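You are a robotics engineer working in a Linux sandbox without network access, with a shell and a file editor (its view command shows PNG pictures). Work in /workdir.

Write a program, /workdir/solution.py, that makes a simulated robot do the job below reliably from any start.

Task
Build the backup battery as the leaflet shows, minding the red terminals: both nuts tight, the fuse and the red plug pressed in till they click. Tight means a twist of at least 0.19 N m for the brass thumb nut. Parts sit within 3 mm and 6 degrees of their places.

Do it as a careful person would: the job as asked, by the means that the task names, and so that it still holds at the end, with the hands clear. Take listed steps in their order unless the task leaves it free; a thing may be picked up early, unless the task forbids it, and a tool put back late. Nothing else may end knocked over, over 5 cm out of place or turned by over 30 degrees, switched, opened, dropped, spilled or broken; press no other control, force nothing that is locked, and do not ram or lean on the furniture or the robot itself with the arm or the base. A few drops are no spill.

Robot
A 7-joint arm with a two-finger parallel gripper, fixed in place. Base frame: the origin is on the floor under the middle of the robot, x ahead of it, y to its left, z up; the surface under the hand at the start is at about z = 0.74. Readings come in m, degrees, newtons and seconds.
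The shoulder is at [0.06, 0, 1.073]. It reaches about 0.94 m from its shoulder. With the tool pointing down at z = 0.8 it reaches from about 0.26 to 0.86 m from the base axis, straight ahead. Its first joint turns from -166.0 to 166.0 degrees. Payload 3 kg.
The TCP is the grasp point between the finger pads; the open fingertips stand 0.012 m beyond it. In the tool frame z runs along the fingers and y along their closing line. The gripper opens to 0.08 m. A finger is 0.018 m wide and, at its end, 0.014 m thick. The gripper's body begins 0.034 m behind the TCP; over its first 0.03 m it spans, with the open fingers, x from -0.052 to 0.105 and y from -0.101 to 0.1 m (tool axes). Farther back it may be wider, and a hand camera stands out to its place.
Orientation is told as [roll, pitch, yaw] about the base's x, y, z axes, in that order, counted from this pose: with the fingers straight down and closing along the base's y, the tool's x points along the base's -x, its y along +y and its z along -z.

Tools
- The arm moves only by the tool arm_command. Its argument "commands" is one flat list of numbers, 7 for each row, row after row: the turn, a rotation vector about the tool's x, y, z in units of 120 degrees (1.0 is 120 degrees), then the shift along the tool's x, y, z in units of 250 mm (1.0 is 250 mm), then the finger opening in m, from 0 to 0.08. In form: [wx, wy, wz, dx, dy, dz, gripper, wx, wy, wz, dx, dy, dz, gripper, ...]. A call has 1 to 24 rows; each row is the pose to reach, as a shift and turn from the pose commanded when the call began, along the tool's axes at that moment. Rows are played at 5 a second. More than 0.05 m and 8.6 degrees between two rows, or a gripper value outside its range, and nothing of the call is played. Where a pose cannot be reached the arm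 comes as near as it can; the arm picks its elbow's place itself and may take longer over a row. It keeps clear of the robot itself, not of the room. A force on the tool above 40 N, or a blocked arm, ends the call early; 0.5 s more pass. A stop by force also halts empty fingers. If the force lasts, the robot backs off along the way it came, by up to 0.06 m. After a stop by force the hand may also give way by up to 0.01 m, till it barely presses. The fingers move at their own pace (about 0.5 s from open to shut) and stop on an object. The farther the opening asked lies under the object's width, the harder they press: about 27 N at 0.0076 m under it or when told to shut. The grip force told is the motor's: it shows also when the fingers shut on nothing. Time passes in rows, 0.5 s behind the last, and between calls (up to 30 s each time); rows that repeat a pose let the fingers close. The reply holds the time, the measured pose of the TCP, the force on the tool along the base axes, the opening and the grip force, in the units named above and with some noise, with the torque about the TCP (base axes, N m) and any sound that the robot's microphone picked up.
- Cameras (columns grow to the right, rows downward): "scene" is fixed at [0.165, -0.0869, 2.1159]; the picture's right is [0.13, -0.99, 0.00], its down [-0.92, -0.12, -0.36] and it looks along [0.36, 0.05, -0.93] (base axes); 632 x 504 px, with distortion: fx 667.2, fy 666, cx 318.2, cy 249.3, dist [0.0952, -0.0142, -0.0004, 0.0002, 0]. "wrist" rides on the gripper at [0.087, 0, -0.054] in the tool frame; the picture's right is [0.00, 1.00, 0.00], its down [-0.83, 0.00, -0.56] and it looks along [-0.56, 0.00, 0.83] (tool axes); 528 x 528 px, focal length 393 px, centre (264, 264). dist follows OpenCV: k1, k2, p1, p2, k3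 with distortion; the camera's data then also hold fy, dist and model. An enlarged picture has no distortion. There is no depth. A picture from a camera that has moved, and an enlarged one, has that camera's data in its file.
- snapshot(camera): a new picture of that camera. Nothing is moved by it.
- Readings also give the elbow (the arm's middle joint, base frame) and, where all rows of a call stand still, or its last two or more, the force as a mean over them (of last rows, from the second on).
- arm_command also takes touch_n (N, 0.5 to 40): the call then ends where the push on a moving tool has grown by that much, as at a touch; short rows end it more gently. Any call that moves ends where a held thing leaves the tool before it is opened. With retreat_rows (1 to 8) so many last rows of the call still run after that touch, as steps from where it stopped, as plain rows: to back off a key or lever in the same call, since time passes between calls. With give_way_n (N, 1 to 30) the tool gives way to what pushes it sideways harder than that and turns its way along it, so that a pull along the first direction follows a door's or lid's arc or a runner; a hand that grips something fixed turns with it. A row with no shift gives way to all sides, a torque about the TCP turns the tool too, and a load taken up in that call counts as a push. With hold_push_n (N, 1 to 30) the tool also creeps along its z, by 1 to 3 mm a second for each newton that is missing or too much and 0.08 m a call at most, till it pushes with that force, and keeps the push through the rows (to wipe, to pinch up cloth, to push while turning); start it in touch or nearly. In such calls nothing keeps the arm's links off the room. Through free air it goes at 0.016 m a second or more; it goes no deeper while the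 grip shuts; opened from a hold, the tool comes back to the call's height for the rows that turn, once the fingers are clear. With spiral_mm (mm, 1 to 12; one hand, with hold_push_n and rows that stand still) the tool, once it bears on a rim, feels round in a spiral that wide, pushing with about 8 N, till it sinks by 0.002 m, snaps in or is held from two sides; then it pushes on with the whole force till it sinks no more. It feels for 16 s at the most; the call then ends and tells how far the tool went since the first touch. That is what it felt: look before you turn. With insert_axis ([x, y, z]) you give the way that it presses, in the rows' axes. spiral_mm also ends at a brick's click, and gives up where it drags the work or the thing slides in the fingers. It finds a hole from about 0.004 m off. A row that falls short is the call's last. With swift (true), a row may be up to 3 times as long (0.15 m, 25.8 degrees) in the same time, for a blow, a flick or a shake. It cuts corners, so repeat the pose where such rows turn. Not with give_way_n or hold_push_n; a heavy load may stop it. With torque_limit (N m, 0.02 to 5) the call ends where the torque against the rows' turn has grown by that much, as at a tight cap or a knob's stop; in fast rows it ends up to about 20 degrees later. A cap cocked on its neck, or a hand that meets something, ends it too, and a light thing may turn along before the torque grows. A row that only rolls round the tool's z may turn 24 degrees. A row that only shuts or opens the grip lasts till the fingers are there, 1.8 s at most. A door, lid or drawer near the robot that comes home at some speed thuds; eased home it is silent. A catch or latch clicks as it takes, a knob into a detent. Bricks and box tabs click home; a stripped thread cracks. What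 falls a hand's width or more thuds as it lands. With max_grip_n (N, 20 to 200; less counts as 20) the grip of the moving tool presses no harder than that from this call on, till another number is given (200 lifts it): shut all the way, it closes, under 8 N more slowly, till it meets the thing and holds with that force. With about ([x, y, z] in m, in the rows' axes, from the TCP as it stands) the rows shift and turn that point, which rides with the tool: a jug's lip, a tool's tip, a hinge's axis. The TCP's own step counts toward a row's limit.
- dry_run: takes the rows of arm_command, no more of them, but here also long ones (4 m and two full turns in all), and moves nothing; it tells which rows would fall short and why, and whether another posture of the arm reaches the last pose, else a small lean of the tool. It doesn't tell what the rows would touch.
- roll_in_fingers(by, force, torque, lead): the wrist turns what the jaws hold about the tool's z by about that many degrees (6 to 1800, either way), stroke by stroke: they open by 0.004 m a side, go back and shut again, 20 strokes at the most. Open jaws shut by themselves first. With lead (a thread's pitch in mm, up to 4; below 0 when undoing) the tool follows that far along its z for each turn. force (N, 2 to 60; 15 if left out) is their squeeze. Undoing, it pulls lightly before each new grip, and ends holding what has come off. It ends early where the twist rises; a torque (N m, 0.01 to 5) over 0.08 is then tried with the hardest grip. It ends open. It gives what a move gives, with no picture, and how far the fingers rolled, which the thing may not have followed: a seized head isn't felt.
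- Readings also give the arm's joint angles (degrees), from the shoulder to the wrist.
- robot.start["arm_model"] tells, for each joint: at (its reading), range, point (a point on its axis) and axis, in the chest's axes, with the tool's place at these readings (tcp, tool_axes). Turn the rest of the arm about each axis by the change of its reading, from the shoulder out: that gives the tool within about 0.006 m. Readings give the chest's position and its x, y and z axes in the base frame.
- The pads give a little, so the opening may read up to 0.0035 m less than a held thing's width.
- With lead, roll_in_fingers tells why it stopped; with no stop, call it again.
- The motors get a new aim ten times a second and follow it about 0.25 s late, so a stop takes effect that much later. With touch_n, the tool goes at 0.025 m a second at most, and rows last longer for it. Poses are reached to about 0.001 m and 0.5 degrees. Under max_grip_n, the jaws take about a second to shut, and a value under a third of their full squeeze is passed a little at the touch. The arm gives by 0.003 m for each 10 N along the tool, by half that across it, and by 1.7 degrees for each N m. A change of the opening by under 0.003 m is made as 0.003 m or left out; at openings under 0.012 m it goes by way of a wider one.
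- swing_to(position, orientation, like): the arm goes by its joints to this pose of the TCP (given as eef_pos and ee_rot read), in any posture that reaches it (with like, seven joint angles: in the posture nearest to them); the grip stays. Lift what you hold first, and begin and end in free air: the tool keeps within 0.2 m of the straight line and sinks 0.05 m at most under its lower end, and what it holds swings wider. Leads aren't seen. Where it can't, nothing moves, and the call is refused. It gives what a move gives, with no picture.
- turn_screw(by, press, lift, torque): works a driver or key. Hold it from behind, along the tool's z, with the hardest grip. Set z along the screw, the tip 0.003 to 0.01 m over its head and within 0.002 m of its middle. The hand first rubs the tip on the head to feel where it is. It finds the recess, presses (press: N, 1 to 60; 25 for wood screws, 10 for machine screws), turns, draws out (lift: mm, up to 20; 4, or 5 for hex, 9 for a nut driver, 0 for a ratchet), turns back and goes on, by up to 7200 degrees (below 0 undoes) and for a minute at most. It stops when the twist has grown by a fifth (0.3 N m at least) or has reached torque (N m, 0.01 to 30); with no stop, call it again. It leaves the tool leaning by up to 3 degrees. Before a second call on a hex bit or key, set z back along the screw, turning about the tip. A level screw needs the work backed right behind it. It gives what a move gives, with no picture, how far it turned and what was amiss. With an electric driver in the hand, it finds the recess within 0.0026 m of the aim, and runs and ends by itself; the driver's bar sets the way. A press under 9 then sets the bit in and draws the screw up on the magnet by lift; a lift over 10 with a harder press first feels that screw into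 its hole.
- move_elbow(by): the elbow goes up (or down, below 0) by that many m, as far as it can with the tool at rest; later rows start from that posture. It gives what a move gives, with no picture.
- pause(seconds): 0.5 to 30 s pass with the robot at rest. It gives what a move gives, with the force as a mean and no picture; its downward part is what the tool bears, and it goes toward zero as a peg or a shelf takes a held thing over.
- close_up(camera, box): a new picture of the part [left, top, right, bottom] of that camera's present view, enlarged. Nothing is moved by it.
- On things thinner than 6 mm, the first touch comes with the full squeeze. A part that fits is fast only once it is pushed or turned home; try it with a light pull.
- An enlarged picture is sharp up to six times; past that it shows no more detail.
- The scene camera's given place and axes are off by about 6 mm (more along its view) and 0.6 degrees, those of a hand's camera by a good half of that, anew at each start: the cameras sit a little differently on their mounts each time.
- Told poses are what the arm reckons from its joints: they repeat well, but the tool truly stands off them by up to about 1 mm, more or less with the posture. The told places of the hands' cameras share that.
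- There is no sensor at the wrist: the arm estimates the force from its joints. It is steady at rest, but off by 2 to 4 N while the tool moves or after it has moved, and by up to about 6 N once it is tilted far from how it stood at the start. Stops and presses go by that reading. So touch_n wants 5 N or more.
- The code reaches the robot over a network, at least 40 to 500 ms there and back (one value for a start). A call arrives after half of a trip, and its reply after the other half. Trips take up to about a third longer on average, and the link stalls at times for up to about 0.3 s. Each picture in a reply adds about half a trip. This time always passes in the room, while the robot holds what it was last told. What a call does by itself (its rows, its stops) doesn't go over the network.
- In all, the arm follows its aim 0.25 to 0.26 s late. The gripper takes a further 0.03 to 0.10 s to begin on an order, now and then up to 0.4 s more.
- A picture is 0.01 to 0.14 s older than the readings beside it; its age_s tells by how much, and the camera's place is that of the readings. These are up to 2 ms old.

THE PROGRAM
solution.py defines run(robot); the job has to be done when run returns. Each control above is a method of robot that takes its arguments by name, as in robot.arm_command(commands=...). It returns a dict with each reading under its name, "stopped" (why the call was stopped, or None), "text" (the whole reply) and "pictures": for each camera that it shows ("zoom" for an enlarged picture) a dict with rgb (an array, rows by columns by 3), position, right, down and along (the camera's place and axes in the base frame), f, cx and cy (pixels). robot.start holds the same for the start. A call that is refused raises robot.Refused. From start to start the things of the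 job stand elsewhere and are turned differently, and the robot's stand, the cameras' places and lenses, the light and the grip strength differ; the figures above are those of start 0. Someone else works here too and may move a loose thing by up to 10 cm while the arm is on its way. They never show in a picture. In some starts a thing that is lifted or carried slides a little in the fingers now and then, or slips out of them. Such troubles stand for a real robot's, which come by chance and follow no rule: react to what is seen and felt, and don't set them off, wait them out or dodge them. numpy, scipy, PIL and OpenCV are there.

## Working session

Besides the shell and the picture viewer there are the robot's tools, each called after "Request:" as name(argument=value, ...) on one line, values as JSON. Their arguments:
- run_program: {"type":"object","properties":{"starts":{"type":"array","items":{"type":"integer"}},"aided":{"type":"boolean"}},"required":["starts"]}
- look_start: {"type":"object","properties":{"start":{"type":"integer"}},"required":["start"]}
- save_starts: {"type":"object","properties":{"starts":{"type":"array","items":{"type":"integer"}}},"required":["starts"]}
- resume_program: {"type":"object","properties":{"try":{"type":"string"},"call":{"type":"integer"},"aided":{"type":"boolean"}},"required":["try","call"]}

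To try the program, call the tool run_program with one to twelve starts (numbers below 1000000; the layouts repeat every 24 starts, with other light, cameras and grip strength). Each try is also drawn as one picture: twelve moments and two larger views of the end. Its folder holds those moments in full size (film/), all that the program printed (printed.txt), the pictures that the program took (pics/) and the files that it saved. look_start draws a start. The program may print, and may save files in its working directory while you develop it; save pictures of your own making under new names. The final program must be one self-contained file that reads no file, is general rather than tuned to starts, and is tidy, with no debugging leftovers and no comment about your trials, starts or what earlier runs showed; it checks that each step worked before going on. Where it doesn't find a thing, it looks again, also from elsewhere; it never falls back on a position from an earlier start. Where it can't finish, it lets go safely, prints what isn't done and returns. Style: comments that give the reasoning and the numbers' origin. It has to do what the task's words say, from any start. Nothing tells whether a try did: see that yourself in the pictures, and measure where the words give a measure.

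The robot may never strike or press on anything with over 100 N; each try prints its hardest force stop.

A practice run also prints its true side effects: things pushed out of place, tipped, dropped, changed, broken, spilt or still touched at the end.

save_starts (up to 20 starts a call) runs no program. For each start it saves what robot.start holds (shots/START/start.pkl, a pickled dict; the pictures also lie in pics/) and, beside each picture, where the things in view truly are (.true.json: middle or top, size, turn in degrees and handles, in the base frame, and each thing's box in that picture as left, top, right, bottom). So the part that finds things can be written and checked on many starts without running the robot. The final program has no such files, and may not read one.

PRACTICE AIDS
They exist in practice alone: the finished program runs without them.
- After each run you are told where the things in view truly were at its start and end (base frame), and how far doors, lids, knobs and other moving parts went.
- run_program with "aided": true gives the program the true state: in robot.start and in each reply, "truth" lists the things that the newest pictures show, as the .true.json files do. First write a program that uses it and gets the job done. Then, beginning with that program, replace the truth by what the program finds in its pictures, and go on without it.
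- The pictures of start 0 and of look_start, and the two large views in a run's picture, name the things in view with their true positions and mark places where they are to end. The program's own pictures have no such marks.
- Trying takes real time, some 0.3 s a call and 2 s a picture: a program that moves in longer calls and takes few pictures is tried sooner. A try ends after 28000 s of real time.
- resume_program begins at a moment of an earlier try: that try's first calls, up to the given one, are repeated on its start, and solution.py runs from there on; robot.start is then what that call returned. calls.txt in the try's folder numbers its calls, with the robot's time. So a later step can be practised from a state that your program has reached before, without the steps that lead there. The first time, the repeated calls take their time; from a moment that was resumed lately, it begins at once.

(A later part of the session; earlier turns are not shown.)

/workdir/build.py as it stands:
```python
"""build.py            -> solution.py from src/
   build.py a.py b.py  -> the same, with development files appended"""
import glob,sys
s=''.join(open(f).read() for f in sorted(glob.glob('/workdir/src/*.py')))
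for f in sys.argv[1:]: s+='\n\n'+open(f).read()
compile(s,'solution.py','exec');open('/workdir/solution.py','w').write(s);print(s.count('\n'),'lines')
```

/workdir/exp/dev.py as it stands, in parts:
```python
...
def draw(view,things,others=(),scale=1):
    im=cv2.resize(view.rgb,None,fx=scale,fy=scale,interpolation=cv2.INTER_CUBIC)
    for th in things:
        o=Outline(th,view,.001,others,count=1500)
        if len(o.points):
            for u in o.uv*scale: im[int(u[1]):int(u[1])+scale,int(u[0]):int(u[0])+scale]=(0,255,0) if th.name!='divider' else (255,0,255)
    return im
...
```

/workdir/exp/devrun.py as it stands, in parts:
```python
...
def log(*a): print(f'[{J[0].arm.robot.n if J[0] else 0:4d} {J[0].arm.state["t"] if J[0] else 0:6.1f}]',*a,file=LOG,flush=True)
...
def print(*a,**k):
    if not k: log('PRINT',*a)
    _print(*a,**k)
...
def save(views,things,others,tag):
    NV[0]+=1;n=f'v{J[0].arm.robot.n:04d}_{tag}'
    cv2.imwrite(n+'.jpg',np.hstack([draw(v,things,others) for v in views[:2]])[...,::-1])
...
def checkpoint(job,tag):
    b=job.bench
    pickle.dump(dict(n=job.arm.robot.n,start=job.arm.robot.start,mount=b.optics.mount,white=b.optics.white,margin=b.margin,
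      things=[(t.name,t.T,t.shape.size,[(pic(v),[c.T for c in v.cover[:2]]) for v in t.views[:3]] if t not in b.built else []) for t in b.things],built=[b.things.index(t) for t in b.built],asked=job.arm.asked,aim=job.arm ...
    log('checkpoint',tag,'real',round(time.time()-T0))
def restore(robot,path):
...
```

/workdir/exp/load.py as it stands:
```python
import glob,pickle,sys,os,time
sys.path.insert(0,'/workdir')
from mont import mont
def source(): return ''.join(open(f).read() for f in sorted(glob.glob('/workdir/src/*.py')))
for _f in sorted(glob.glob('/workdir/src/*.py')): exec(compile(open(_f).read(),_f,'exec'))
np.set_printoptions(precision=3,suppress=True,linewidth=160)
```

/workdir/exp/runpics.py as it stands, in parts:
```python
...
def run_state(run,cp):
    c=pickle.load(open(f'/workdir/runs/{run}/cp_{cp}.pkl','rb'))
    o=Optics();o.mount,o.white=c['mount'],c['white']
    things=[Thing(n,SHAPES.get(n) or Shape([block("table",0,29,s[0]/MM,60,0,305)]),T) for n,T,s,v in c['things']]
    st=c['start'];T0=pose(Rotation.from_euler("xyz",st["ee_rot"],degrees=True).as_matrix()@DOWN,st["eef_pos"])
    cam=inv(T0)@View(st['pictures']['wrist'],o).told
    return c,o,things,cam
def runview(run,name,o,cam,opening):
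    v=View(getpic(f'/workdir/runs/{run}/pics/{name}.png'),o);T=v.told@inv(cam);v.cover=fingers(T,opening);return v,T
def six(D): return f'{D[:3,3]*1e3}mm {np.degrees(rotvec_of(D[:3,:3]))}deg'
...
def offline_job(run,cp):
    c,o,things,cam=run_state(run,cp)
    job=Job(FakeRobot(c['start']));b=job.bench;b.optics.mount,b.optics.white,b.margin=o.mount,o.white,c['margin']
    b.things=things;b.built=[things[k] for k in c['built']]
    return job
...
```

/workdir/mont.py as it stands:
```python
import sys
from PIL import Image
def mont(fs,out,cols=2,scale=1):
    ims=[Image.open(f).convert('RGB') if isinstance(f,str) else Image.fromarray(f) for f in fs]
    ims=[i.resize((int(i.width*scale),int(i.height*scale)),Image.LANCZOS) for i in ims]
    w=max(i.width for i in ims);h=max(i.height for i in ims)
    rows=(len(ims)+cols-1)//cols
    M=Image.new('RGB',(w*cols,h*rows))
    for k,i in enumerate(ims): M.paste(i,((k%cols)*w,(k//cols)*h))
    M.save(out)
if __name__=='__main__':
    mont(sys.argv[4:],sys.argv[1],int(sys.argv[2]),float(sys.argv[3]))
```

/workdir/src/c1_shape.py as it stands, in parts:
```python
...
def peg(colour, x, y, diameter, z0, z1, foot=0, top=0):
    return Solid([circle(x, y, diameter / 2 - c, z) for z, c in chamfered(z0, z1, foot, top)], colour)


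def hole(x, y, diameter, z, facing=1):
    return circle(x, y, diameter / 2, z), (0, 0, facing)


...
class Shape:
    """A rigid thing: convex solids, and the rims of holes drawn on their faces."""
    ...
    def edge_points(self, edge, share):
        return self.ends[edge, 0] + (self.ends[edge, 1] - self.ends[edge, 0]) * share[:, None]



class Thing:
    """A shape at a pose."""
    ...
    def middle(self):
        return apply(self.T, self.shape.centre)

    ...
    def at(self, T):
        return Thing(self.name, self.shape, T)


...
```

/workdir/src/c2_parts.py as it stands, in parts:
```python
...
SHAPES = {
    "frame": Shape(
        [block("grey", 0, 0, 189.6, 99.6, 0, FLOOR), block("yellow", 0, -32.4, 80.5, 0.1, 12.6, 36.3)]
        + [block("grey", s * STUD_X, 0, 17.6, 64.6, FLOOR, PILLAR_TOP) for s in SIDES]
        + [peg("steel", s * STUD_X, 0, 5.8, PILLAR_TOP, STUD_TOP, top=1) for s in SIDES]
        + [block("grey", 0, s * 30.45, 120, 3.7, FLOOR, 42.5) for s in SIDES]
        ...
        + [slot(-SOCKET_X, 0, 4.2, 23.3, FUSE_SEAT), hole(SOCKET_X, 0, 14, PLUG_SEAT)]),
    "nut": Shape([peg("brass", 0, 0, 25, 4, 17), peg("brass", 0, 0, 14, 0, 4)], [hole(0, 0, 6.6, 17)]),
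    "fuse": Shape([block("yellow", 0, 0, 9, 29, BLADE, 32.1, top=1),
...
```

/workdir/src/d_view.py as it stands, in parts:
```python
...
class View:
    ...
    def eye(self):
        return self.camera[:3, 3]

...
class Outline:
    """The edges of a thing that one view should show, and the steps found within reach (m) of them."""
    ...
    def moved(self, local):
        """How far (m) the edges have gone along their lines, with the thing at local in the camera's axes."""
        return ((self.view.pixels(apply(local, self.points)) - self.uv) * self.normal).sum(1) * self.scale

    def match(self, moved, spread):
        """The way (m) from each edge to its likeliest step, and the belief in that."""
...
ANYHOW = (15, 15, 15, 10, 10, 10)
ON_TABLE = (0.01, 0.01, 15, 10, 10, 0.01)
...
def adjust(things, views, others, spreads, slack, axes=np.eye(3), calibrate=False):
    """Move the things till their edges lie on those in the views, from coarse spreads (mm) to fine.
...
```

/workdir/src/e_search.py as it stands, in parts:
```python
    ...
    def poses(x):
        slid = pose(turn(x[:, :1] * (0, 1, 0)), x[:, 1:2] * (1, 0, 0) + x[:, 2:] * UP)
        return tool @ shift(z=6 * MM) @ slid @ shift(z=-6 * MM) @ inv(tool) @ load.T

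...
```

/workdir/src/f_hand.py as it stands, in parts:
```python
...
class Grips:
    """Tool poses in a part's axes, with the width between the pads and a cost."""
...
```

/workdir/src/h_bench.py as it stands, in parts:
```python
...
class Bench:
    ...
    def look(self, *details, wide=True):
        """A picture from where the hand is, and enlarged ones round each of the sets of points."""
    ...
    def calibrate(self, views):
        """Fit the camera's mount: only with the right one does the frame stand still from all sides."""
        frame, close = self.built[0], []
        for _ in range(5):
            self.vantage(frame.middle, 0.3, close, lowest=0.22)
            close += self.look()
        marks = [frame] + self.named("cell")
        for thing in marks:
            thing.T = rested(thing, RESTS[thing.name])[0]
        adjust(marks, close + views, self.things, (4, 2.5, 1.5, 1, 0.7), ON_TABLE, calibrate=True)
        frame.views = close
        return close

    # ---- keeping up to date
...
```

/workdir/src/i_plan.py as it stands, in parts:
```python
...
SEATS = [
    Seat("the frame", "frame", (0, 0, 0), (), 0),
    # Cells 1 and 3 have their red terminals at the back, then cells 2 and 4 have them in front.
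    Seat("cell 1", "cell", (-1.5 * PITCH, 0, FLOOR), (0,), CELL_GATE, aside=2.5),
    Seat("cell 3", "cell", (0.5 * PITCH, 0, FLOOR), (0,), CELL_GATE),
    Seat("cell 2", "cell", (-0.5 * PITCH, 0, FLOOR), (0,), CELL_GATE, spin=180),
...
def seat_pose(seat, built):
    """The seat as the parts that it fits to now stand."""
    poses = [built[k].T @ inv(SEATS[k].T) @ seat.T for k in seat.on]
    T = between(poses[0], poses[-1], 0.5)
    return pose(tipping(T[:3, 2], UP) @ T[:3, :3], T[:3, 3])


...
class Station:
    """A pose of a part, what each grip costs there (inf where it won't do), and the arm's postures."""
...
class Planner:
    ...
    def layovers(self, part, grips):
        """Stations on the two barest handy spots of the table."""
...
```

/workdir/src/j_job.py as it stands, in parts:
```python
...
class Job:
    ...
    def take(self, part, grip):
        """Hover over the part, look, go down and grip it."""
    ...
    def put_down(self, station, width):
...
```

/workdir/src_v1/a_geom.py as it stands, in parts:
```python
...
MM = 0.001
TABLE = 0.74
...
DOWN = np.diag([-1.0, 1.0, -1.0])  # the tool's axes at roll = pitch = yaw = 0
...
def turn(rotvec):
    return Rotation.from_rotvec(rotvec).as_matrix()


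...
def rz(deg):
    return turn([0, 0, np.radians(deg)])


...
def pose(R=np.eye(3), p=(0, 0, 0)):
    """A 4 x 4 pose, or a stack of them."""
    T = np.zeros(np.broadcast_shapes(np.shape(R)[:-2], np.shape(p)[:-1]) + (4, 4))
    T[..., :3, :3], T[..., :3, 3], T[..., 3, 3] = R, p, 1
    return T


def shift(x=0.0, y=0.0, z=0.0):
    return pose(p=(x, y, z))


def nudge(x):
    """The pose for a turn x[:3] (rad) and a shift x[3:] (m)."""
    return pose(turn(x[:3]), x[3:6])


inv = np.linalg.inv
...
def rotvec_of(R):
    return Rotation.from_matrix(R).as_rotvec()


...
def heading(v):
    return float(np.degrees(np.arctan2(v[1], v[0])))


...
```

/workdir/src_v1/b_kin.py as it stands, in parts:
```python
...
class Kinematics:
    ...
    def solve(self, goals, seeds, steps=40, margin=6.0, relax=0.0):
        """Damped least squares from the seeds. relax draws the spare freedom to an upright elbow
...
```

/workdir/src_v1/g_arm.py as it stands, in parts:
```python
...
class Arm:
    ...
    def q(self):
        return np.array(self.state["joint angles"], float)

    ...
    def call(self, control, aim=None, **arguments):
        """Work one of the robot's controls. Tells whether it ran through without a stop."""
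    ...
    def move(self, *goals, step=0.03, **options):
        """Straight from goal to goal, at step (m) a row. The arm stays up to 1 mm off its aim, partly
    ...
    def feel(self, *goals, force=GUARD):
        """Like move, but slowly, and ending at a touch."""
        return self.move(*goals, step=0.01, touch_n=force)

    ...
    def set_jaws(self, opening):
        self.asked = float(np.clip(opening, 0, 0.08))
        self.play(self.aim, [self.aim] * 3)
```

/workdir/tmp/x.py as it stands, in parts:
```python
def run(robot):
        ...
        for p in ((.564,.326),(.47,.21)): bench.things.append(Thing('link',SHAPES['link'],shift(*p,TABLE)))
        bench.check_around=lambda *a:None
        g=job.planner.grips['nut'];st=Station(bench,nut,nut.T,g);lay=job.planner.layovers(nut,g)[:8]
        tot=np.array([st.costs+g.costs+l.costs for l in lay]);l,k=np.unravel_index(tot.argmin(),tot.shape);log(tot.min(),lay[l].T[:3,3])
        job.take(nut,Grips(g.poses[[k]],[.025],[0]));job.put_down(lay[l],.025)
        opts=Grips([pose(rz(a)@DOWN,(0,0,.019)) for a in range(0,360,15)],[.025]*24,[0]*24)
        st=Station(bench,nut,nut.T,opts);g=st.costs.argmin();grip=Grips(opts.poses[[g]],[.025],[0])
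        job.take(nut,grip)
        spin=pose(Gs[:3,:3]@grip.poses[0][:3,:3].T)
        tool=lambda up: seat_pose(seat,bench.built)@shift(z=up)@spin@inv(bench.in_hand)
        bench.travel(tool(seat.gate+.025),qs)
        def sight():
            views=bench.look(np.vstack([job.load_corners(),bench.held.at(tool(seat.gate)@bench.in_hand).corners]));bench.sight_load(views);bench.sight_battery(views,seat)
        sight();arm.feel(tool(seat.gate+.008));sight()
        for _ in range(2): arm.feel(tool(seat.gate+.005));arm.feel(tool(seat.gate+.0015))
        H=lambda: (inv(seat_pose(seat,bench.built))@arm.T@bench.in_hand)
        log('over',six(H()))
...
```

View /workdir/tmp/m.png

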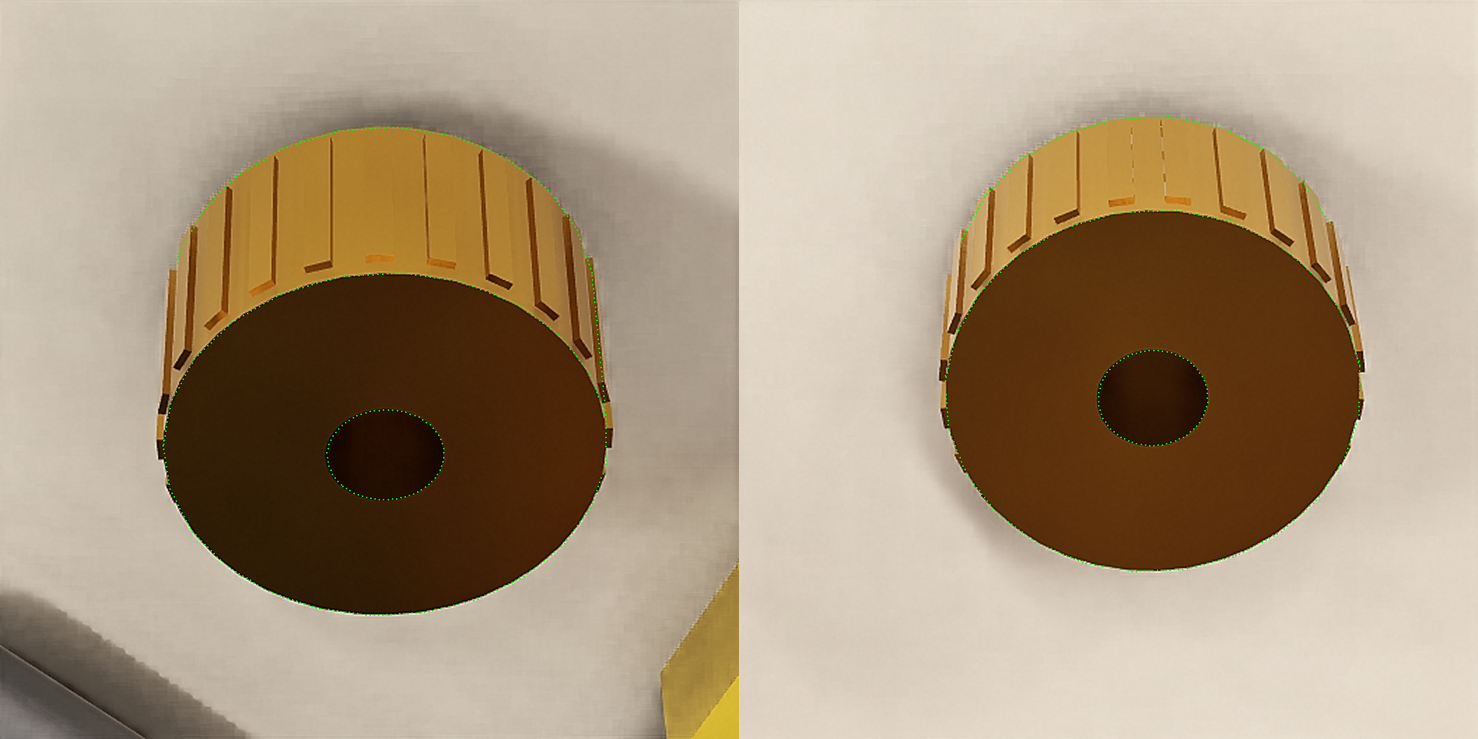

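```bash
cd /workdir; cat > tmp/a.py <<'E'
exec(open('/workdir/exp/load.py').read());exec(open('/workdir/exp/dev.py').read());exec(open('/workdir/exp/runpics.py').read())
run='019_start0'
c,o,things,cam=run_state('015_start0',11)
ims=[]
job=offline_job('015_start0',11);bench=job.bench
nut=max([t for t in bench.things if t.name=='nut'],key=lambda t:t.middle[1])
for p in ((.564,.326),(.47,.21)): bench.things.append(Thing('link',SHAPES['link'],shift(*p,TABLE)))
g=job.planner.grips['nut'];st=Station(bench,nut,nut.T,g);lay=job.planner.layovers(nut,g)[:8]
tot=np.array([st.costs+g.costs+l.costs for l in lay]);l,k=np.unravel_index(tot.argmin(),tot.shape);G=g.poses[k];print(six(G))
for name in ('510_zoom','514_zoom'):
    v,T=runview(run,name,o,cam,.0242);n=nut.at(T@inv(G));ims.append(draw(v,[n],scale=2))
    e=adjust([n],[v],[],(3,2,1,.5,.3),ANYHOW);print(e,six(inv(T)@n.T),six(G@inv(T)@n.T));ims.append(draw(v,[n],scale=2))
mont(ims,'tmp/m.png',2,.6)
E
python3 tmp/a.py
```

```text
[-1.923 -1.923 18.369]mm [-62.408 150.667   9.885]deg
[0.5729428305270732] [ 6.582  0.238 15.731]mm [  61.385 -150.258  -10.159]deg [-3.08  -2.744  1.374]mm [-0.552  0.548  0.556]deg
[0.5132132847442679] [ 6.704  0.072 15.666]mm [  56.672 -151.817   -9.338]deg [-3.059 -2.957  1.398]mm [-0.547  0.67   4.068]deg
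```

View /workdir/tmp/m.png

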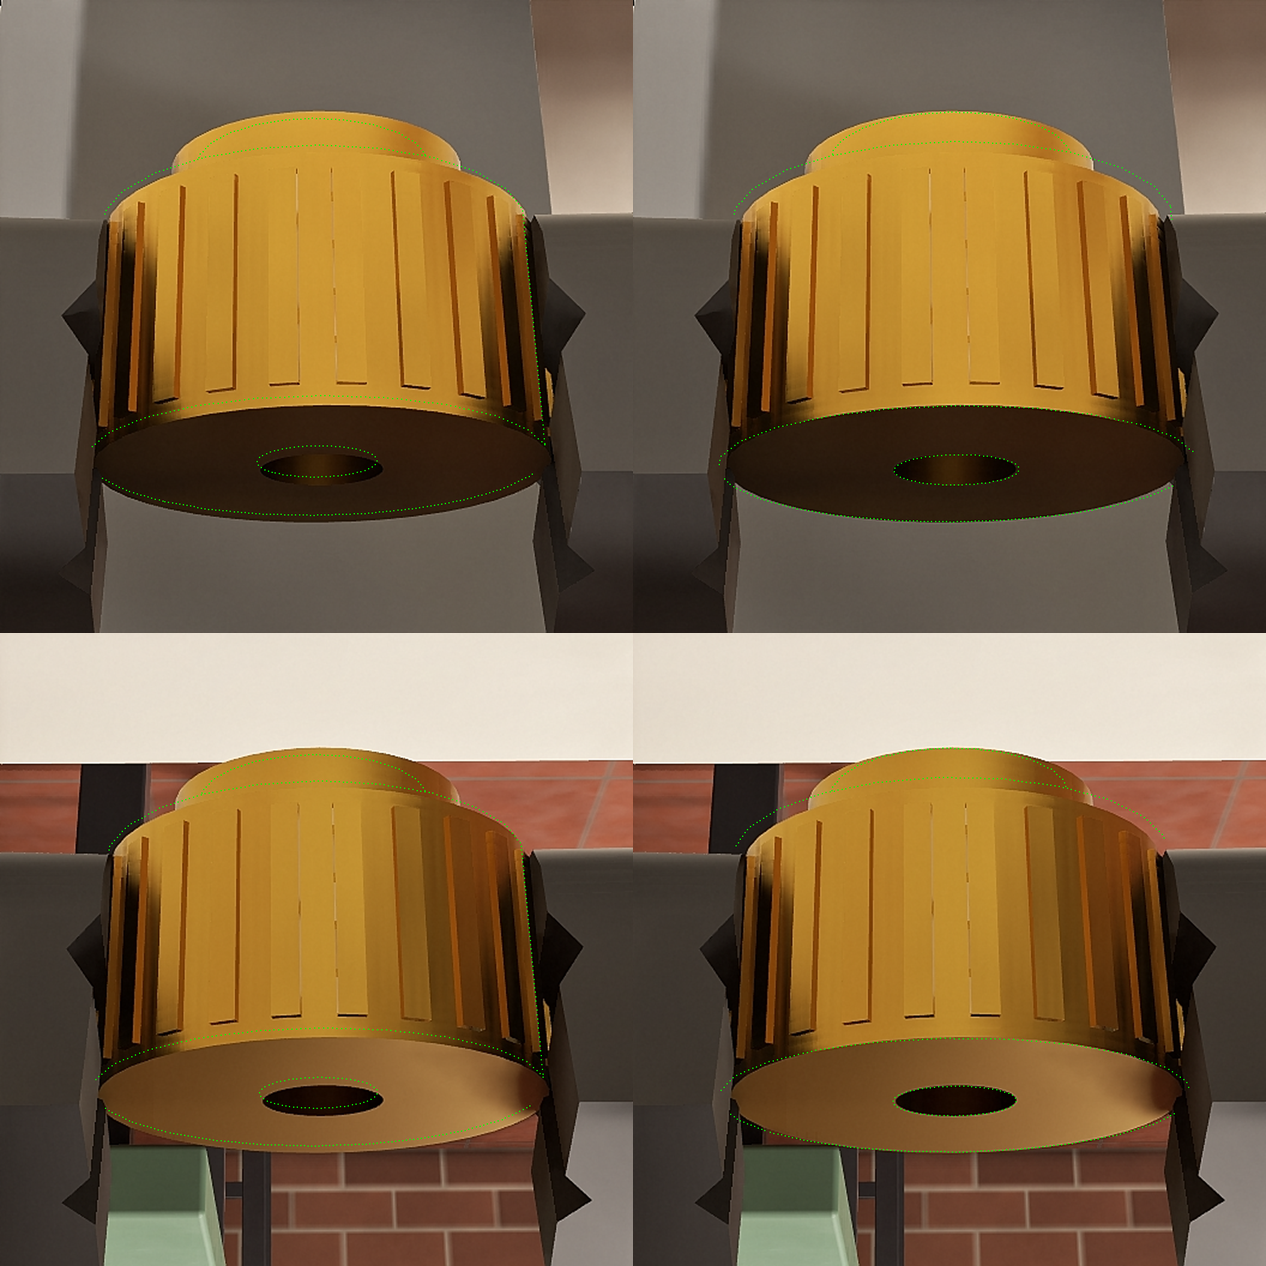

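```bash
cd /workdir; cat > exp/dimfit.py <<'E'
def dimfit(make,P,objs,spreads=(1.5,1,.6,.4,.3,.3,.2,.2),others=()):
    """objs: list of [Thing, views, slack(6: deg,mm), axes]; P dict of mm parameters (fitted in place)"""
    keys=list(P)
    for sp in spreads:
        S=make(**P);dS=[make(**{**P,k:P[k]+.05}) for k in keys]
        N=6*len(objs)+len(keys);H=np.zeros((N,N));b=np.zeros(N);st=[];d=[]
        for i,(th,views,slack,axes) in enumerate(objs):
            th.shape=S;piv=pose(axes,th.middle);rest=inv(piv)@th.T;ws=[]
            d+=list((np.array(slack)*np.repeat([np.pi/180,MM],3))**-2.*(.2*MM)**2)
            for v in views:
                o=Outline(th,v,3*sp*MM,others,count=900)
                if not len(o.points): continue
                C=inv(v.camera);r,w=o.match(np.zeros(len(o.points)),sp*MM);J=np.zeros((len(r),N));pts=o.points
                for j in range(6): J[:,6*i+j]=o.moved(C@piv@nudge(np.eye(6)[j]*1e-5)@rest)/1e-5
                for j,s in enumerate(dS):
                    o.points=s.edge_points(o.edge,o.share);J[:,6*len(objs)+j]=o.moved(C@th.T)/.05e-3
                H+=J.T@(J*w[:,None]);b+=J.T@(w*r);ws.append(w)
            st.append(np.concatenate(ws).mean())
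        x=np.linalg.solve(H+np.diag(d+[.5]*len(keys)),b)
        for i,(th,views,slack,axes) in enumerate(objs):
            piv=pose(axes,th.middle);th.T=piv@nudge(x[6*i:6*i+6])@inv(piv)@th.T
        for j,k in enumerate(keys): P[k]+=x[6*len(objs)+j]*1e3
    print(np.round(st,2),{k:round(float(v),2) for k,v in P.items()})
E
cat > tmp/a.py <<'E'
for f in 'load dev runpics dimfit'.split(): exec(open(f'/workdir/exp/{f}.py').read())
c,o,things,cam=run_state('015_start0',11)
nut=max([t for t in things if t.name=='nut'],key=lambda t:t.middle[1])
G=pose(turn(np.radians([-62.408,150.667,9.885])),np.array([-1.923,-1.923,18.369])*MM)
objs=[]
for run in ('018_start0','019_start0'):
    v,T=runview(run,'502_zoom',o,cam,.05);n=nut.at(nut.T);adjust([n],[v],[],(2,1,.5),ON_TABLE);objs.append([n,[v],ON_TABLE,np.eye(3)])
    v,T=runview(run,'526_zoom',o,cam,.05);n=nut.at(shift(.376,.376,TABLE));adjust([n],[v],[],(4,2,1,.5),ON_TABLE);objs.append([n,[v],ON_TABLE,np.eye(3)])
    for name in ('510_zoom','514_zoom'):
        v,T=runview(run,name,o,cam,.0242);objs.append([nut.at(T@inv(G)),[v],(2,2,2,2,1,2),T[:3,:3]])
P=dict(d=25,top=17,hub=17,h=4.5,hd=6.6)
dimfit(lambda d,top,hub,h,hd:Shape([peg("brass",0,0,d,h,top),peg("brass",0,0,hub,0,h)],[hole(0,0,hd,top)]),P,objs)
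for n,(v,),sl,ax in objs:
    if sl!=ON_TABLE: print(six(G@inv(v.told@inv(cam))@n.T))
mont([draw(v[0],[n],scale=2) for n,v,_,_ in objs[4:]],'tmp/m.png',2,.5)
E
python3 tmp/a.py
```

```text
[0.83 0.79 0.8  0.72 0.82 0.8  0.8  0.72] {'d': 25.0, 'top': 17.06, 'hub': 17.49, 'h': 4.01, 'hd': 6.69}
[-0.303  0.141  0.18 ]mm [ 0.329  0.043 -0.973]deg
[-0.242  0.172  0.154]mm [0.323 0.004 0.113]deg
[-0.286  0.084  0.403]mm [-0.059  0.06  -0.173]deg
[-0.244  0.084  0.387]mm [-0.061  0.028  1.815]deg
```

View /workdir/tmp/m.png

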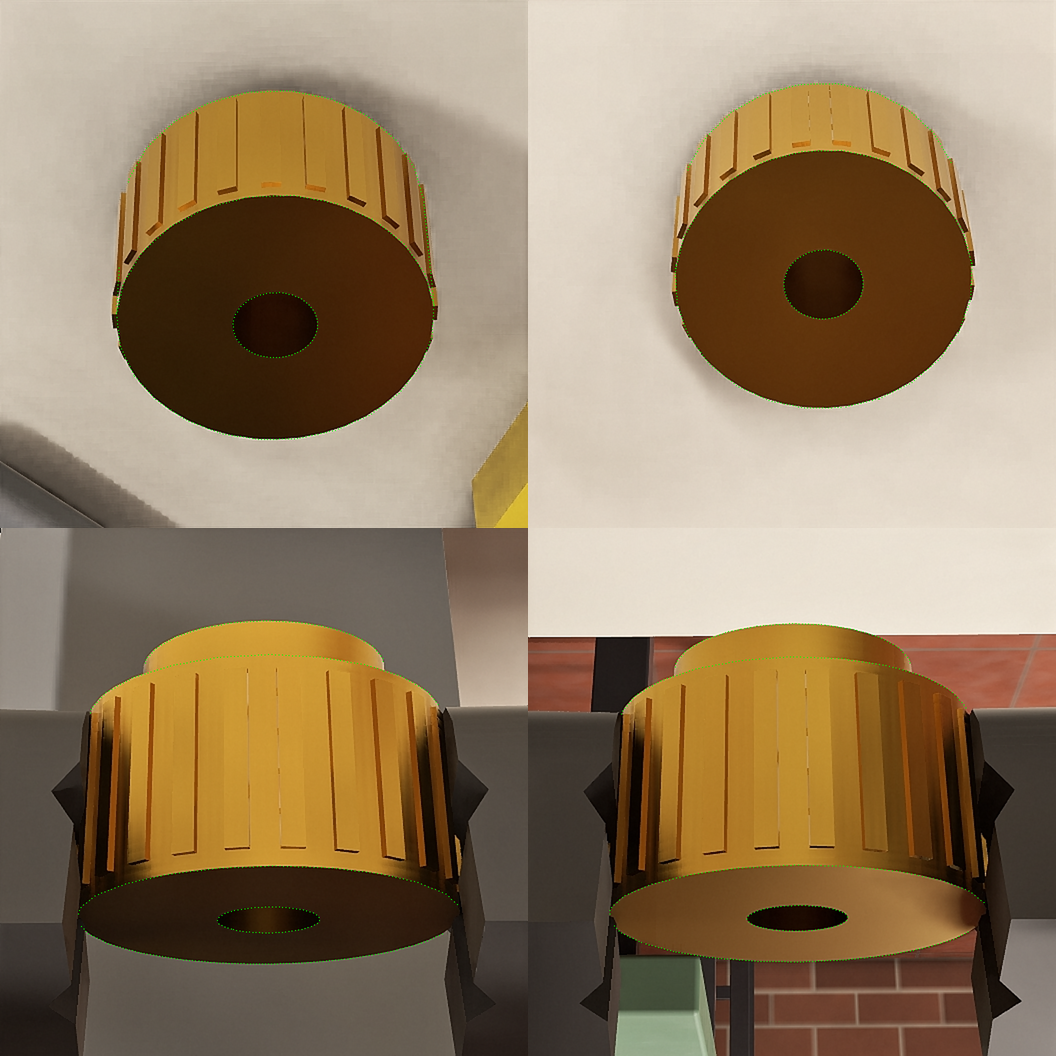

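```bash
cd /workdir; sed -i 's/peg("brass", 0, 0, 14, 0, 4)\], \[hole(0, 0, 6.6, 17)\]/peg("brass", 0, 0, 17.5, 0, 4)], [hole(0, 0, 6.7, 17), hole(0, 0, 6.7, 0, -1)]/' src/c2_parts.py; grep -n '"nut": Shape' src/c2_parts.py
python3 - <<'E'
p='tmp/x.py';s=open(p).read()
old=s[s.index("        g=job.planner.grips['nut']"):s.index("        spin=pose(")]
new='''        for _ in range(5):
          try:
            opts=Grips([pose(rz(a)@DOWN,(0,0,.019)) for a in range(0,360,15)],[.025]*24,[0]*24)
            st=Station(bench,nut,nut.T,opts);g=st.costs.argmin();grip=Grips(opts.poses[[g]],[.025],[0])
            if np.isfinite(st.costs[g]): job.take(nut,grip);break
            g=job.planner.grips['nut'];st=Station(bench,nut,nut.T,g);lay=job.planner.layovers(nut,g)[:8]
            tot=np.array([st.costs+g.costs+l.costs for l in lay]);l,k=np.unravel_index(tot.argmin(),tot.shape);log(tot.min(),lay[l].T[:3,3])
            job.take(nut,Grips(g.poses[[k]],[.025],[0]));job.put_down(lay[l],.025)
          except Setback as e: log(e)
'''
s=s.replace(old,new);open(p,'w').write(s)
E
python3 build.py exp/devrun.py exp/hooks.py tmp/x.py
```

```text
38:    "nut": Shape([peg("brass", 0, 0, 25, 4, 17), peg("brass", 0, 0, 17.5, 0, 4)], [hole(0, 0, 6.7, 17), hole(0, 0, 6.7, 0, -1)]),
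1783 lines
```

Request:
resume_program(try="015_start0", call=444)

```text
start 0: the program ran to its end; ended at 816 s after 66 calls; force stops 0; side effects: none; picture: runs/020_start0/film.png
truly, at the start (base frame, m): battery frame middle [0.643, -0.114, 0.821], turned -88.0 degrees; blue battery cell middle [0.621, 0.326, 0.79], turned -75.0 degrees; blue battery cell middle [0.581, 0.108, 0.79], turned 83.0 degrees; blue battery cell middle [0.762, 0.168, 0.79], turned -168.0 degrees; blue battery cell middle [0.578, 0.268, 0.79], turned 90.0 degrees; green cell divider middle [0.669, 0.164, 0.796], turned -85.0 degrees; orange cell link middle [0.48, -0.413, 0.753], turned -170.0 degrees; green cell divider middle [0.673, 0.121, 0.796], turned -85.0 degrees; orange cell link middle [0.74, -0.192, 0.753], turned -6.0 degrees; green cell divider middle [0.676, 0.084, 0.796], turned -85.0 degrees; orange cell link middle [0.756, -0.143, 0.753], turned -152.0 degrees; black battery lid middle [0.878, -0.243, 0.764], turned -4.0 degrees; brass thumb nut middle [0.59, 0.016, 0.748], turned -86.0 degrees; brass thumb nut middle [0.556, -0.122, 0.748], turned -64.0 degrees; yellow fuse middle [0.641, 0.019, 0.744], turned -65.0 degrees; red isolator plug middle [0.461, -0.355, 0.749], turned 105.0 degrees
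truly, at the end (base frame, m): battery frame middle [0.643, -0.114, 0.821], turned -88.0 degrees; blue battery cell middle [0.642, -0.099, 0.799], turned 92.0 degrees; blue battery cell middle [0.645, -0.16, 0.799], turned 92.0 degrees; blue battery cell middle [0.644, -0.129, 0.799], turned -88.0 degrees; blue battery cell middle [0.641, -0.069, 0.799], turned -88.0 degrees; green cell divider middle [0.645, -0.144, 0.813], turned -88.0 degrees; green cell divider middle [0.643, -0.114, 0.813], turned 92.0 degrees; orange cell link middle [0.564, 0.326, 0.747], turned 22.0 degrees; green cell divider middle [0.642, -0.084, 0.813], turned 92.0 degrees; orange cell link middle [0.47, 0.21, 0.753], turned 48.0 degrees; black battery lid middle [0.643, -0.115, 0.878], turned -88.0 degrees; brass thumb nut middle [0.64, -0.045, 0.895], turned 71.0 degrees; brass thumb nut middle [0.556, -0.122, 0.748], turned -64.0 degrees; yellow fuse middle [0.641, 0.019, 0.744], turned -65.0 degrees; red isolator plug middle [0.461, -0.355, 0.749], turned 105.0 degrees; divider rack middle [0.672, 0.122, 0.755], turned -85.0 degrees
```

```bash
cd /workdir; cat runs/020_start0/log.txt | cut -c1-330; ls runs/020_start0
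```

```text
[ 445  617.5] 45 [[ -4.42  19.15   0.   120.14   0.    40.71  38.53]] [ True]
[ 445  617.5] 225 [[  -4.42   19.14    0.    120.15    0.     40.71 -141.46]] [ True]
[ 445  617.5] 1.607870141997922 [0.38 0.37 0.74]
[ 450  625.3]   inspect [0.8  0.82] [-0.28 -0.07 -0.  ]mm [-0.    0.   -3.51]deg lift -0.0 tilt 0
[ 458  636.9]   load 0.75 [-0.39 -0.33 -0.08]mm [-0.01  0.08 -0.07]deg g 0.0239
[ 462  644.7]   load 0.69 [0.74 0.21 0.86]mm [ 0.16 -0.08 -0.01]deg g 0.0239
[ 473  660.9]   inspect [0.84 0.83] [-0.46  1.03 -0.71]mm [-0.08  0.07  6.05]deg lift 0.0 tilt 0
[ 485  680.3]   load 0.80 [-0.01 -0.92 -0.5 ]mm [-0.1   0.07  0.27]deg g 0.0237
[ 485  680.3]   battery [0.59] [ 0.29 -0.35  0.11]mm [-0.    0.    0.01]deg
[ 488  682.6]   load 0.79 [ 0.07 -0.19 -0.17]mm [-0.02  0.24  0.42]deg g 0.0237
[ 488  682.6]   battery [0.6] [-0.27 -0.49  0.04]mm [-0.   -0.    0.16]deg
[ 492  686.8] over [-0.26 -0.83 19.39]mm [  0.03   0.24 -59.73]deg
[ 493  686.8]    ! arm_command stopped in row 2: the force on the tool changed by as much as was asked; the commanded pose now lies on the row's line, as far along as the tool got F [-0.2, 1.5, 0.6] g 0.0237 ["stopped in row 2: the force on the tool changed by as much as was asked; the commanded pose now lies on the row's line, 
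[ 493  688.4] touch [ 0.09 -0.06  5.79]mm [ -0.     0.14 -59.73]deg [-0.2, 1.5, 0.6]
[ 495  688.4]   load 0.71 [-0.07 -0.32  0.21]mm [-0.04 -0.13 -0.19]deg g 0.0237
[ 495  688.4]   battery [0.59] [-0.26 -0.13  0.03]mm [ 0.   -0.   -0.02]deg
[ 495  688.4] seen [ 0.04 -0.03  5.97]mm [ -0.1    0.05 -59.9 ]deg
[ 495  688.4] checkpoint touch real 65
[ 496  688.4]    ! roll_in_fingers None F [0.3, 0.8, 1.2] g 0.038 ['fingers rolled: 70.0', 'strokes: 2']
[ 496  696.1] rolled 70 [0.17 0.87 5.76]mm [   0.09   -0.08 -130.2 ]deg [  0.7  18.1  -5.3 120.    2.2  42.2 -72.5] [0.3, 0.8, 1.2] 0.038
[ 498  696.1]   nut [0.7997476279452868] [ 0.54 -0.01  6.  ]mm [   0.06   -0.11 -130.2 ]deg
[ 499  696.1]    ! roll_in_fingers None F [1.3, 1.1, 0.0] g 0.038 ['fingers rolled: 70.0', 'strokes: 2']
[ 499  703.7] rolled 70 [1.29 0.46 6.36]mm [ -0.75   0.22 159.9 ]deg [  6.   18.2 -10.7 120.1   4.5  42.4  -4.1] [1.3, 1.1, 0.0] 0.038
[ 501  703.7]   nut [0.8263853944133358] [ 0.52 -0.27  5.49]mm [  0.11   0.18 159.9 ]deg
[ 502  703.7]    ! roll_in_fingers None F [0.0, 1.4, -0.7] g 0.038 ['fingers rolled: 360.0', 'strokes: 4']
[ 502  731.7] rolled 360 [1.27 2.06 5.57]mm [ -0.72  -0.21 159.6 ]deg [  3.9  18.2  -8.5 120.1   3.5  41.9  -3.1] [0.0, 1.4, -0.7] 0.038
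[ 504  731.7]   nut [0.8130228118770254] [ 0.18 -0.12  4.57]mm [  0.21   0.12 159.6 ]deg
[ 505  731.7]    ! roll_in_fingers None F [-1.0, 1.4, -1.3] g 0.038 ['fingers rolled: 360.0', 'strokes: 4']
[ 505  760.5] rolled 360 [1.17 1.15 5.88]mm [ -1.28  -0.25 159.29]deg [  5.7  18.2 -10.3 120.2   3.7  42.   -2.8] [-1.0, 1.4, -1.3] 0.038
[ 507  760.5]   nut [0.8100963823669252] [ 0.24 -0.08  3.48]mm [  0.14   0.14 159.3 ]deg
[ 508  760.5]    ! roll_in_fingers None F [0.1, 3.0, -0.5] g 0.058 ['fingers rolled: 720.0', 'strokes: 6']
[ 508  815.2] rolled 720 [1.43 1.54 4.88]mm [ -2.7   -0.06 158.88]deg [ 16.3  19.4 -20.9 119.9   7.6  42.4  -4.8] [0.1, 3.0, -0.5] 0.058
[ 510  815.2]   nut [0.7950828864278456] [ 0.37 -0.11  1.61]mm [  0.23   0.22 158.9 ]deg
calls.txt
cp_touch.pkl
film
film.png
log.txt
pics
printed.txt
solution.py
v0450_insp.jpg
v0473_insp.jpg
v0485_bat.jpg
v0488_bat.jpg
v0495_bat.jpg
v0498_nut.jpg
v0501_nut.jpg
v0504_nut.jpg
v0507_nut.jpg
v0510_nut.jpg
```

```bash
cd /workdir
cat > tmp/x.py <<'E'
def run(robot):
    job=restore(robot,'/workdir/runs/020_start0/cp_touch.pkl');arm,bench=job.arm,job.bench
    try:
        seat=SEATS[12];S=seat_pose(seat,bench.built)
        nut=Thing('nut',SHAPES['nut'],S@shift(z=.006))
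        R=lambda:f"{six(inv(S)@arm.T)[:22]} yaw {heading((inv(S)@arm.T)[:3,1])-90:.1f} F {arm.state['wrist_force']} M {arm.state['torque']} g {arm.opening} {arm.state['grip_force']} q {arm.q[[2,6]]}"
        h=.006
        tool=lambda a:S@shift(z=h+.020)@pose(rz(180+a)@DOWN)
        def rows(poses,jaws,**o):
            local=inv(arm.aim)@np.array(poses)
            r=np.column_stack([np.degrees(rotvec_of(local[:,:3,:3]))/120,local[:,:3,3]/.25,jaws])
            arm.asked=jaws[-1]
            return arm.call('arm_command',poses[-1],commands=r.ravel().tolist(),**o)
        def roll(angles,jaws,**o): return rows([arm.aim@pose(rz(a)) for a in angles],jaws,**o)
        def see():
            views=bench.look(nut.corners,wide=False)
            e=adjust([nut],views,bench.things,(3,1.5,.8,.5),(1,1,.01,1,1,3));log('  nut',e,six(inv(S)@nut.T));save(views,[nut],bench.things,'nut')
        arm.set_jaws(.03);arm.move(shift(z=.02)@tool(35));see();arm.feel(tool(35));log(R())
        for k in range(45):
            arm.set_jaws(0);log(k,'shut',R())
            if k<27: done=roll([17.5,35,52.5,70],[0]*4,torque_limit=.12)
            else: done=roll(np.linspace(0,70,15)[1:],[0]*14,torque_limit=.12)
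            log(k,'roll',R())
            if not done:
                checkpoint(job,'snug')
                for j in range(16):
                    roll([2,2,2],[0]*3);log('   more',R())
                    if abs(arm.state['torque'][2])>.45: break
                arm.set_jaws(.03);log(R());see();break
            h-=70/360*MM
            roll([0,0,-17.5,-35,-52.5,-70],[.03]*6)
            if k%5==4: arm.move(tool(35));see()
    except Exception: log(traceback.format_exc())
E
python3 build.py exp/devrun.py exp/hooks.py tmp/x.py
```

```text
1776 lines
```

Request:
resume_program(try="020_start0", call=495)

```text
start 0: the program ran to its end; ended at 731 s after 31 calls; force stops 0; side effects: none; picture: runs/021_start0/film.png
truly, at the start (base frame, m): battery frame middle [0.643, -0.114, 0.821], turned -88.0 degrees; blue battery cell middle [0.621, 0.326, 0.79], turned -75.0 degrees; blue battery cell middle [0.581, 0.108, 0.79], turned 83.0 degrees; blue battery cell middle [0.762, 0.168, 0.79], turned -168.0 degrees; blue battery cell middle [0.578, 0.268, 0.79], turned 90.0 degrees; green cell divider middle [0.669, 0.164, 0.796], turned -85.0 degrees; orange cell link middle [0.48, -0.413, 0.753], turned -170.0 degrees; green cell divider middle [0.673, 0.121, 0.796], turned -85.0 degrees; orange cell link middle [0.74, -0.192, 0.753], turned -6.0 degrees; green cell divider middle [0.676, 0.084, 0.796], turned -85.0 degrees; orange cell link middle [0.756, -0.143, 0.753], turned -152.0 degrees; black battery lid middle [0.878, -0.243, 0.764], turned -4.0 degrees; brass thumb nut middle [0.59, 0.016, 0.748], turned -86.0 degrees; brass thumb nut middle [0.556, -0.122, 0.748], turned -64.0 degrees; yellow fuse middle [0.641, 0.019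, 0.744], turned -65.0 degrees; red isolator plug middle [0.461, -0.355, 0.749], turned 105.0 degrees
truly, at the end (base frame, m): battery frame middle [0.643, -0.114, 0.821], turned -88.0 degrees; blue battery cell middle [0.642, -0.099, 0.799], turned 92.0 degrees; blue battery cell middle [0.645, -0.16, 0.799], turned 92.0 degrees; blue battery cell middle [0.644, -0.129, 0.799], turned -88.0 degrees; blue battery cell middle [0.641, -0.069, 0.799], turned -88.0 degrees; orange cell link middle [0.564, 0.326, 0.747], turned 22.0 degrees; orange cell link middle [0.47, 0.21, 0.753], turned 48.0 degrees; black battery lid middle [0.644, -0.114, 0.878], turned -87.0 degrees; brass thumb nut middle [0.376, 0.382, 0.748], turned 58.0 degrees; brass thumb nut middle [0.556, -0.122, 0.748], turned -64.0 degrees; red isolator plug middle [0.461, -0.355, 0.749], turned 105.0 degrees; divider rack middle [0.672, 0.122, 0.755], turned -85.0 degrees; link board middle [0.58, -0.26, 0.747], turned -90.0 degrees; lid rest middle [0.715, -0.325, 0.756], turned -90.0 degrees; fuse block middle [0.615, -0.37, 0.748], turned -90.0 degrees; backup battery leaflet middle [0.928, 0.219, 0.873], turned -97.0 degrees
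```

```bash
cd /workdir; cat runs/021_start0/log.txt | cut -c1-200 | awk 'NR<12 || /nut|!|more|check/ || NR%7==0'
```

```text
[ 499  693.9]   nut [0.04446569340424718] [ 0.2  -0.42  6.26]mm [-0.08  0.01 -0.  ]deg
[ 500  695.8] [-0.09 -0.13 25.24]mm  yaw -145.0 F [-0.1, 1.2, -0.6] M [-0.14, -0.05, -0.07] g 0.0299 0.0 q [  -1.5 -131.8]
[ 501  697.3] 0 shut [-0.29 -0.03 25.24]mm  yaw -145.0 F [-0.1, 1.6, -0.4] M [-0.1, -0.07, -0.02] g 0.0053 27.4 q [  -1.5 -131.8]
[ 502  698.8] 0 roll [ 0.34  0.55 25.54]mm  yaw -215.2 F [3.0, 1.0, 1.0] M [-0.03, -0.09, 0.04] g 0.0053 27.2 q [-10.3 -64.9]
[ 504  702.3] 1 shut [ 0.22  0.15 26.14]mm  yaw -144.8 F [0.4, 0.9, -1.9] M [-0.12, -0.05, 0.0] g 0.0053 27.0 q [   0.4 -131.6]
[ 505  703.9] 1 roll [ 0.53  0.44 26.14]mm  yaw -215.0 F [1.6, 1.0, -0.3] M [-0.38, 0.09, -0.07] g 0.0053 26.8 q [-11.2 -65.2]
[ 507  707.5] 2 shut [ 0.22  0.25 25.74]mm  yaw -145.0 F [-1.4, 0.9, -1.5] M [-0.12, -0.03, -0.08] g 0.0053 26.7 q [  -0.4 -132. ]
[ 508  707.5]    ! arm_command stopped in row 4: the torque grew by the amount asked; the commanded pose is now the measured one F [-1.3, 0.0, -0.4] g 0.0053 ['stopped in row 4: the torque grew by the
[ 508  708.8] 2 roll [ 0.23  0.45 25.74]mm  yaw -176.9 F [-1.3, 0.0, -0.4] M [-0.21, -0.24, 0.02] g 0.0053 27.1 q [  -4. -101.]
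[ 508  708.8] checkpoint snug real 71
[ 509  710.0]    more [ 0.23  0.45 25.74]mm  yaw -179.1 F [-1.1, 1.4, 0.7] M [-0.2, 0.01, -0.08] g 0.0053 26.4 q [ -4.3 -98.9]
[ 510  711.3]    more [ 0.23  0.45 25.74]mm  yaw -181.3 F [1.1, 1.1, -1.6] M [-0.26, 0.03, -0.18] g 0.0053 26.7 q [ -4.6 -96.8]
[ 511  712.6]    more [ 0.23  0.45 25.74]mm  yaw -183.1 F [0.7, 1.2, -1.4] M [-0.21, -0.15, -0.07] g 0.0053 26.6 q [ -4.8 -95.1]
[ 512  713.8]    more [ 0.23  0.45 25.74]mm  yaw -184.9 F [1.3, 0.8, -0.7] M [-0.13, 0.12, -0.22] g 0.0053 27.0 q [ -5.1 -93.3]
[ 513  715.1]    more [ 0.23  0.45 25.74]mm  yaw -187.0 F [-0.2, 1.6, -1.0] M [-0.45, 0.11, -0.13] g 0.0053 26.5 q [ -5.3 -91.4]
[ 514  716.4]    more [ 0.24  0.55 25.74]mm  yaw -189.1 F [0.0, 1.2, -0.2] M [-0.38, -0.2, -0.15] g 0.0053 27.4 q [ -5.6 -89.4]
[ 515  717.6]    more [ 0.24  0.55 25.74]mm  yaw -190.9 F [0.4, 1.7, 0.1] M [-0.16, 0.11, -0.15] g 0.0053 27.1 q [ -5.8 -87.6]
[ 516  718.9]    more [ 0.24  0.55 25.74]mm  yaw -192.9 F [0.1, 1.7, 0.0] M [-0.27, 0.12, -0.11] g 0.0053 26.5 q [ -6.1 -85.7]
[ 517  720.2]    more [ 0.24  0.55 25.74]mm  yaw -194.9 F [0.4, 1.9, 1.2] M [-0.13, 0.24, -0.14] g 0.0053 26.9 q [ -6.3 -83.7]
[ 518  721.4]    more [ 0.24  0.55 25.74]mm  yaw -197.1 F [1.2, 1.3, -1.0] M [-0.22, 0.22, -0.08] g 0.0053 26.8 q [ -6.6 -81.6]
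[ 519  722.7]    more [ 0.24  0.55 25.74]mm  yaw -198.8 F [-0.3, 1.4, -1.5] M [-0.25, 0.03, 0.03] g 0.0053 26.8 q [ -6.8 -80. ]
[ 520  724.0]    more [ 0.24  0.55 25.74]mm  yaw -200.8 F [0.9, 1.5, 0.4] M [-0.12, 0.16, 0.01] g 0.0051 26.5 q [ -7.1 -78.1]
[ 521  725.3]    more [ 0.34  0.55 25.74]mm  yaw -203.0 F [-0.1, 1.3, 0.2] M [-0.25, 0.17, -0.04] g 0.0053 27.3 q [ -7.4 -76. ]
[ 522  726.6]    more [ 0.34  0.55 25.74]mm  yaw -205.0 F [-0.4, 2.1, 0.1] M [-0.28, 0.04, -0.26] g 0.0053 26.8 q [ -7.6 -74.1]
[ 523  727.8]    more [ 0.34  0.55 25.74]mm  yaw -206.8 F [1.9, 0.6, -0.8] M [-0.04, 0.17, -0.26] g 0.0053 26.9 q [ -7.8 -72.4]
[ 524  729.1]    more [ 0.34  0.55 25.74]mm  yaw -208.8 F [-0.1, 0.7, -1.1] M [-0.34, 0.02, -0.18] g 0.0053 27.5 q [ -8.1 -70.4]
[ 526  730.6]   nut [0.09959928317477629] [-0.09 -0.74  4.65]mm [-0.15  0.02 -0.  ]deg
```

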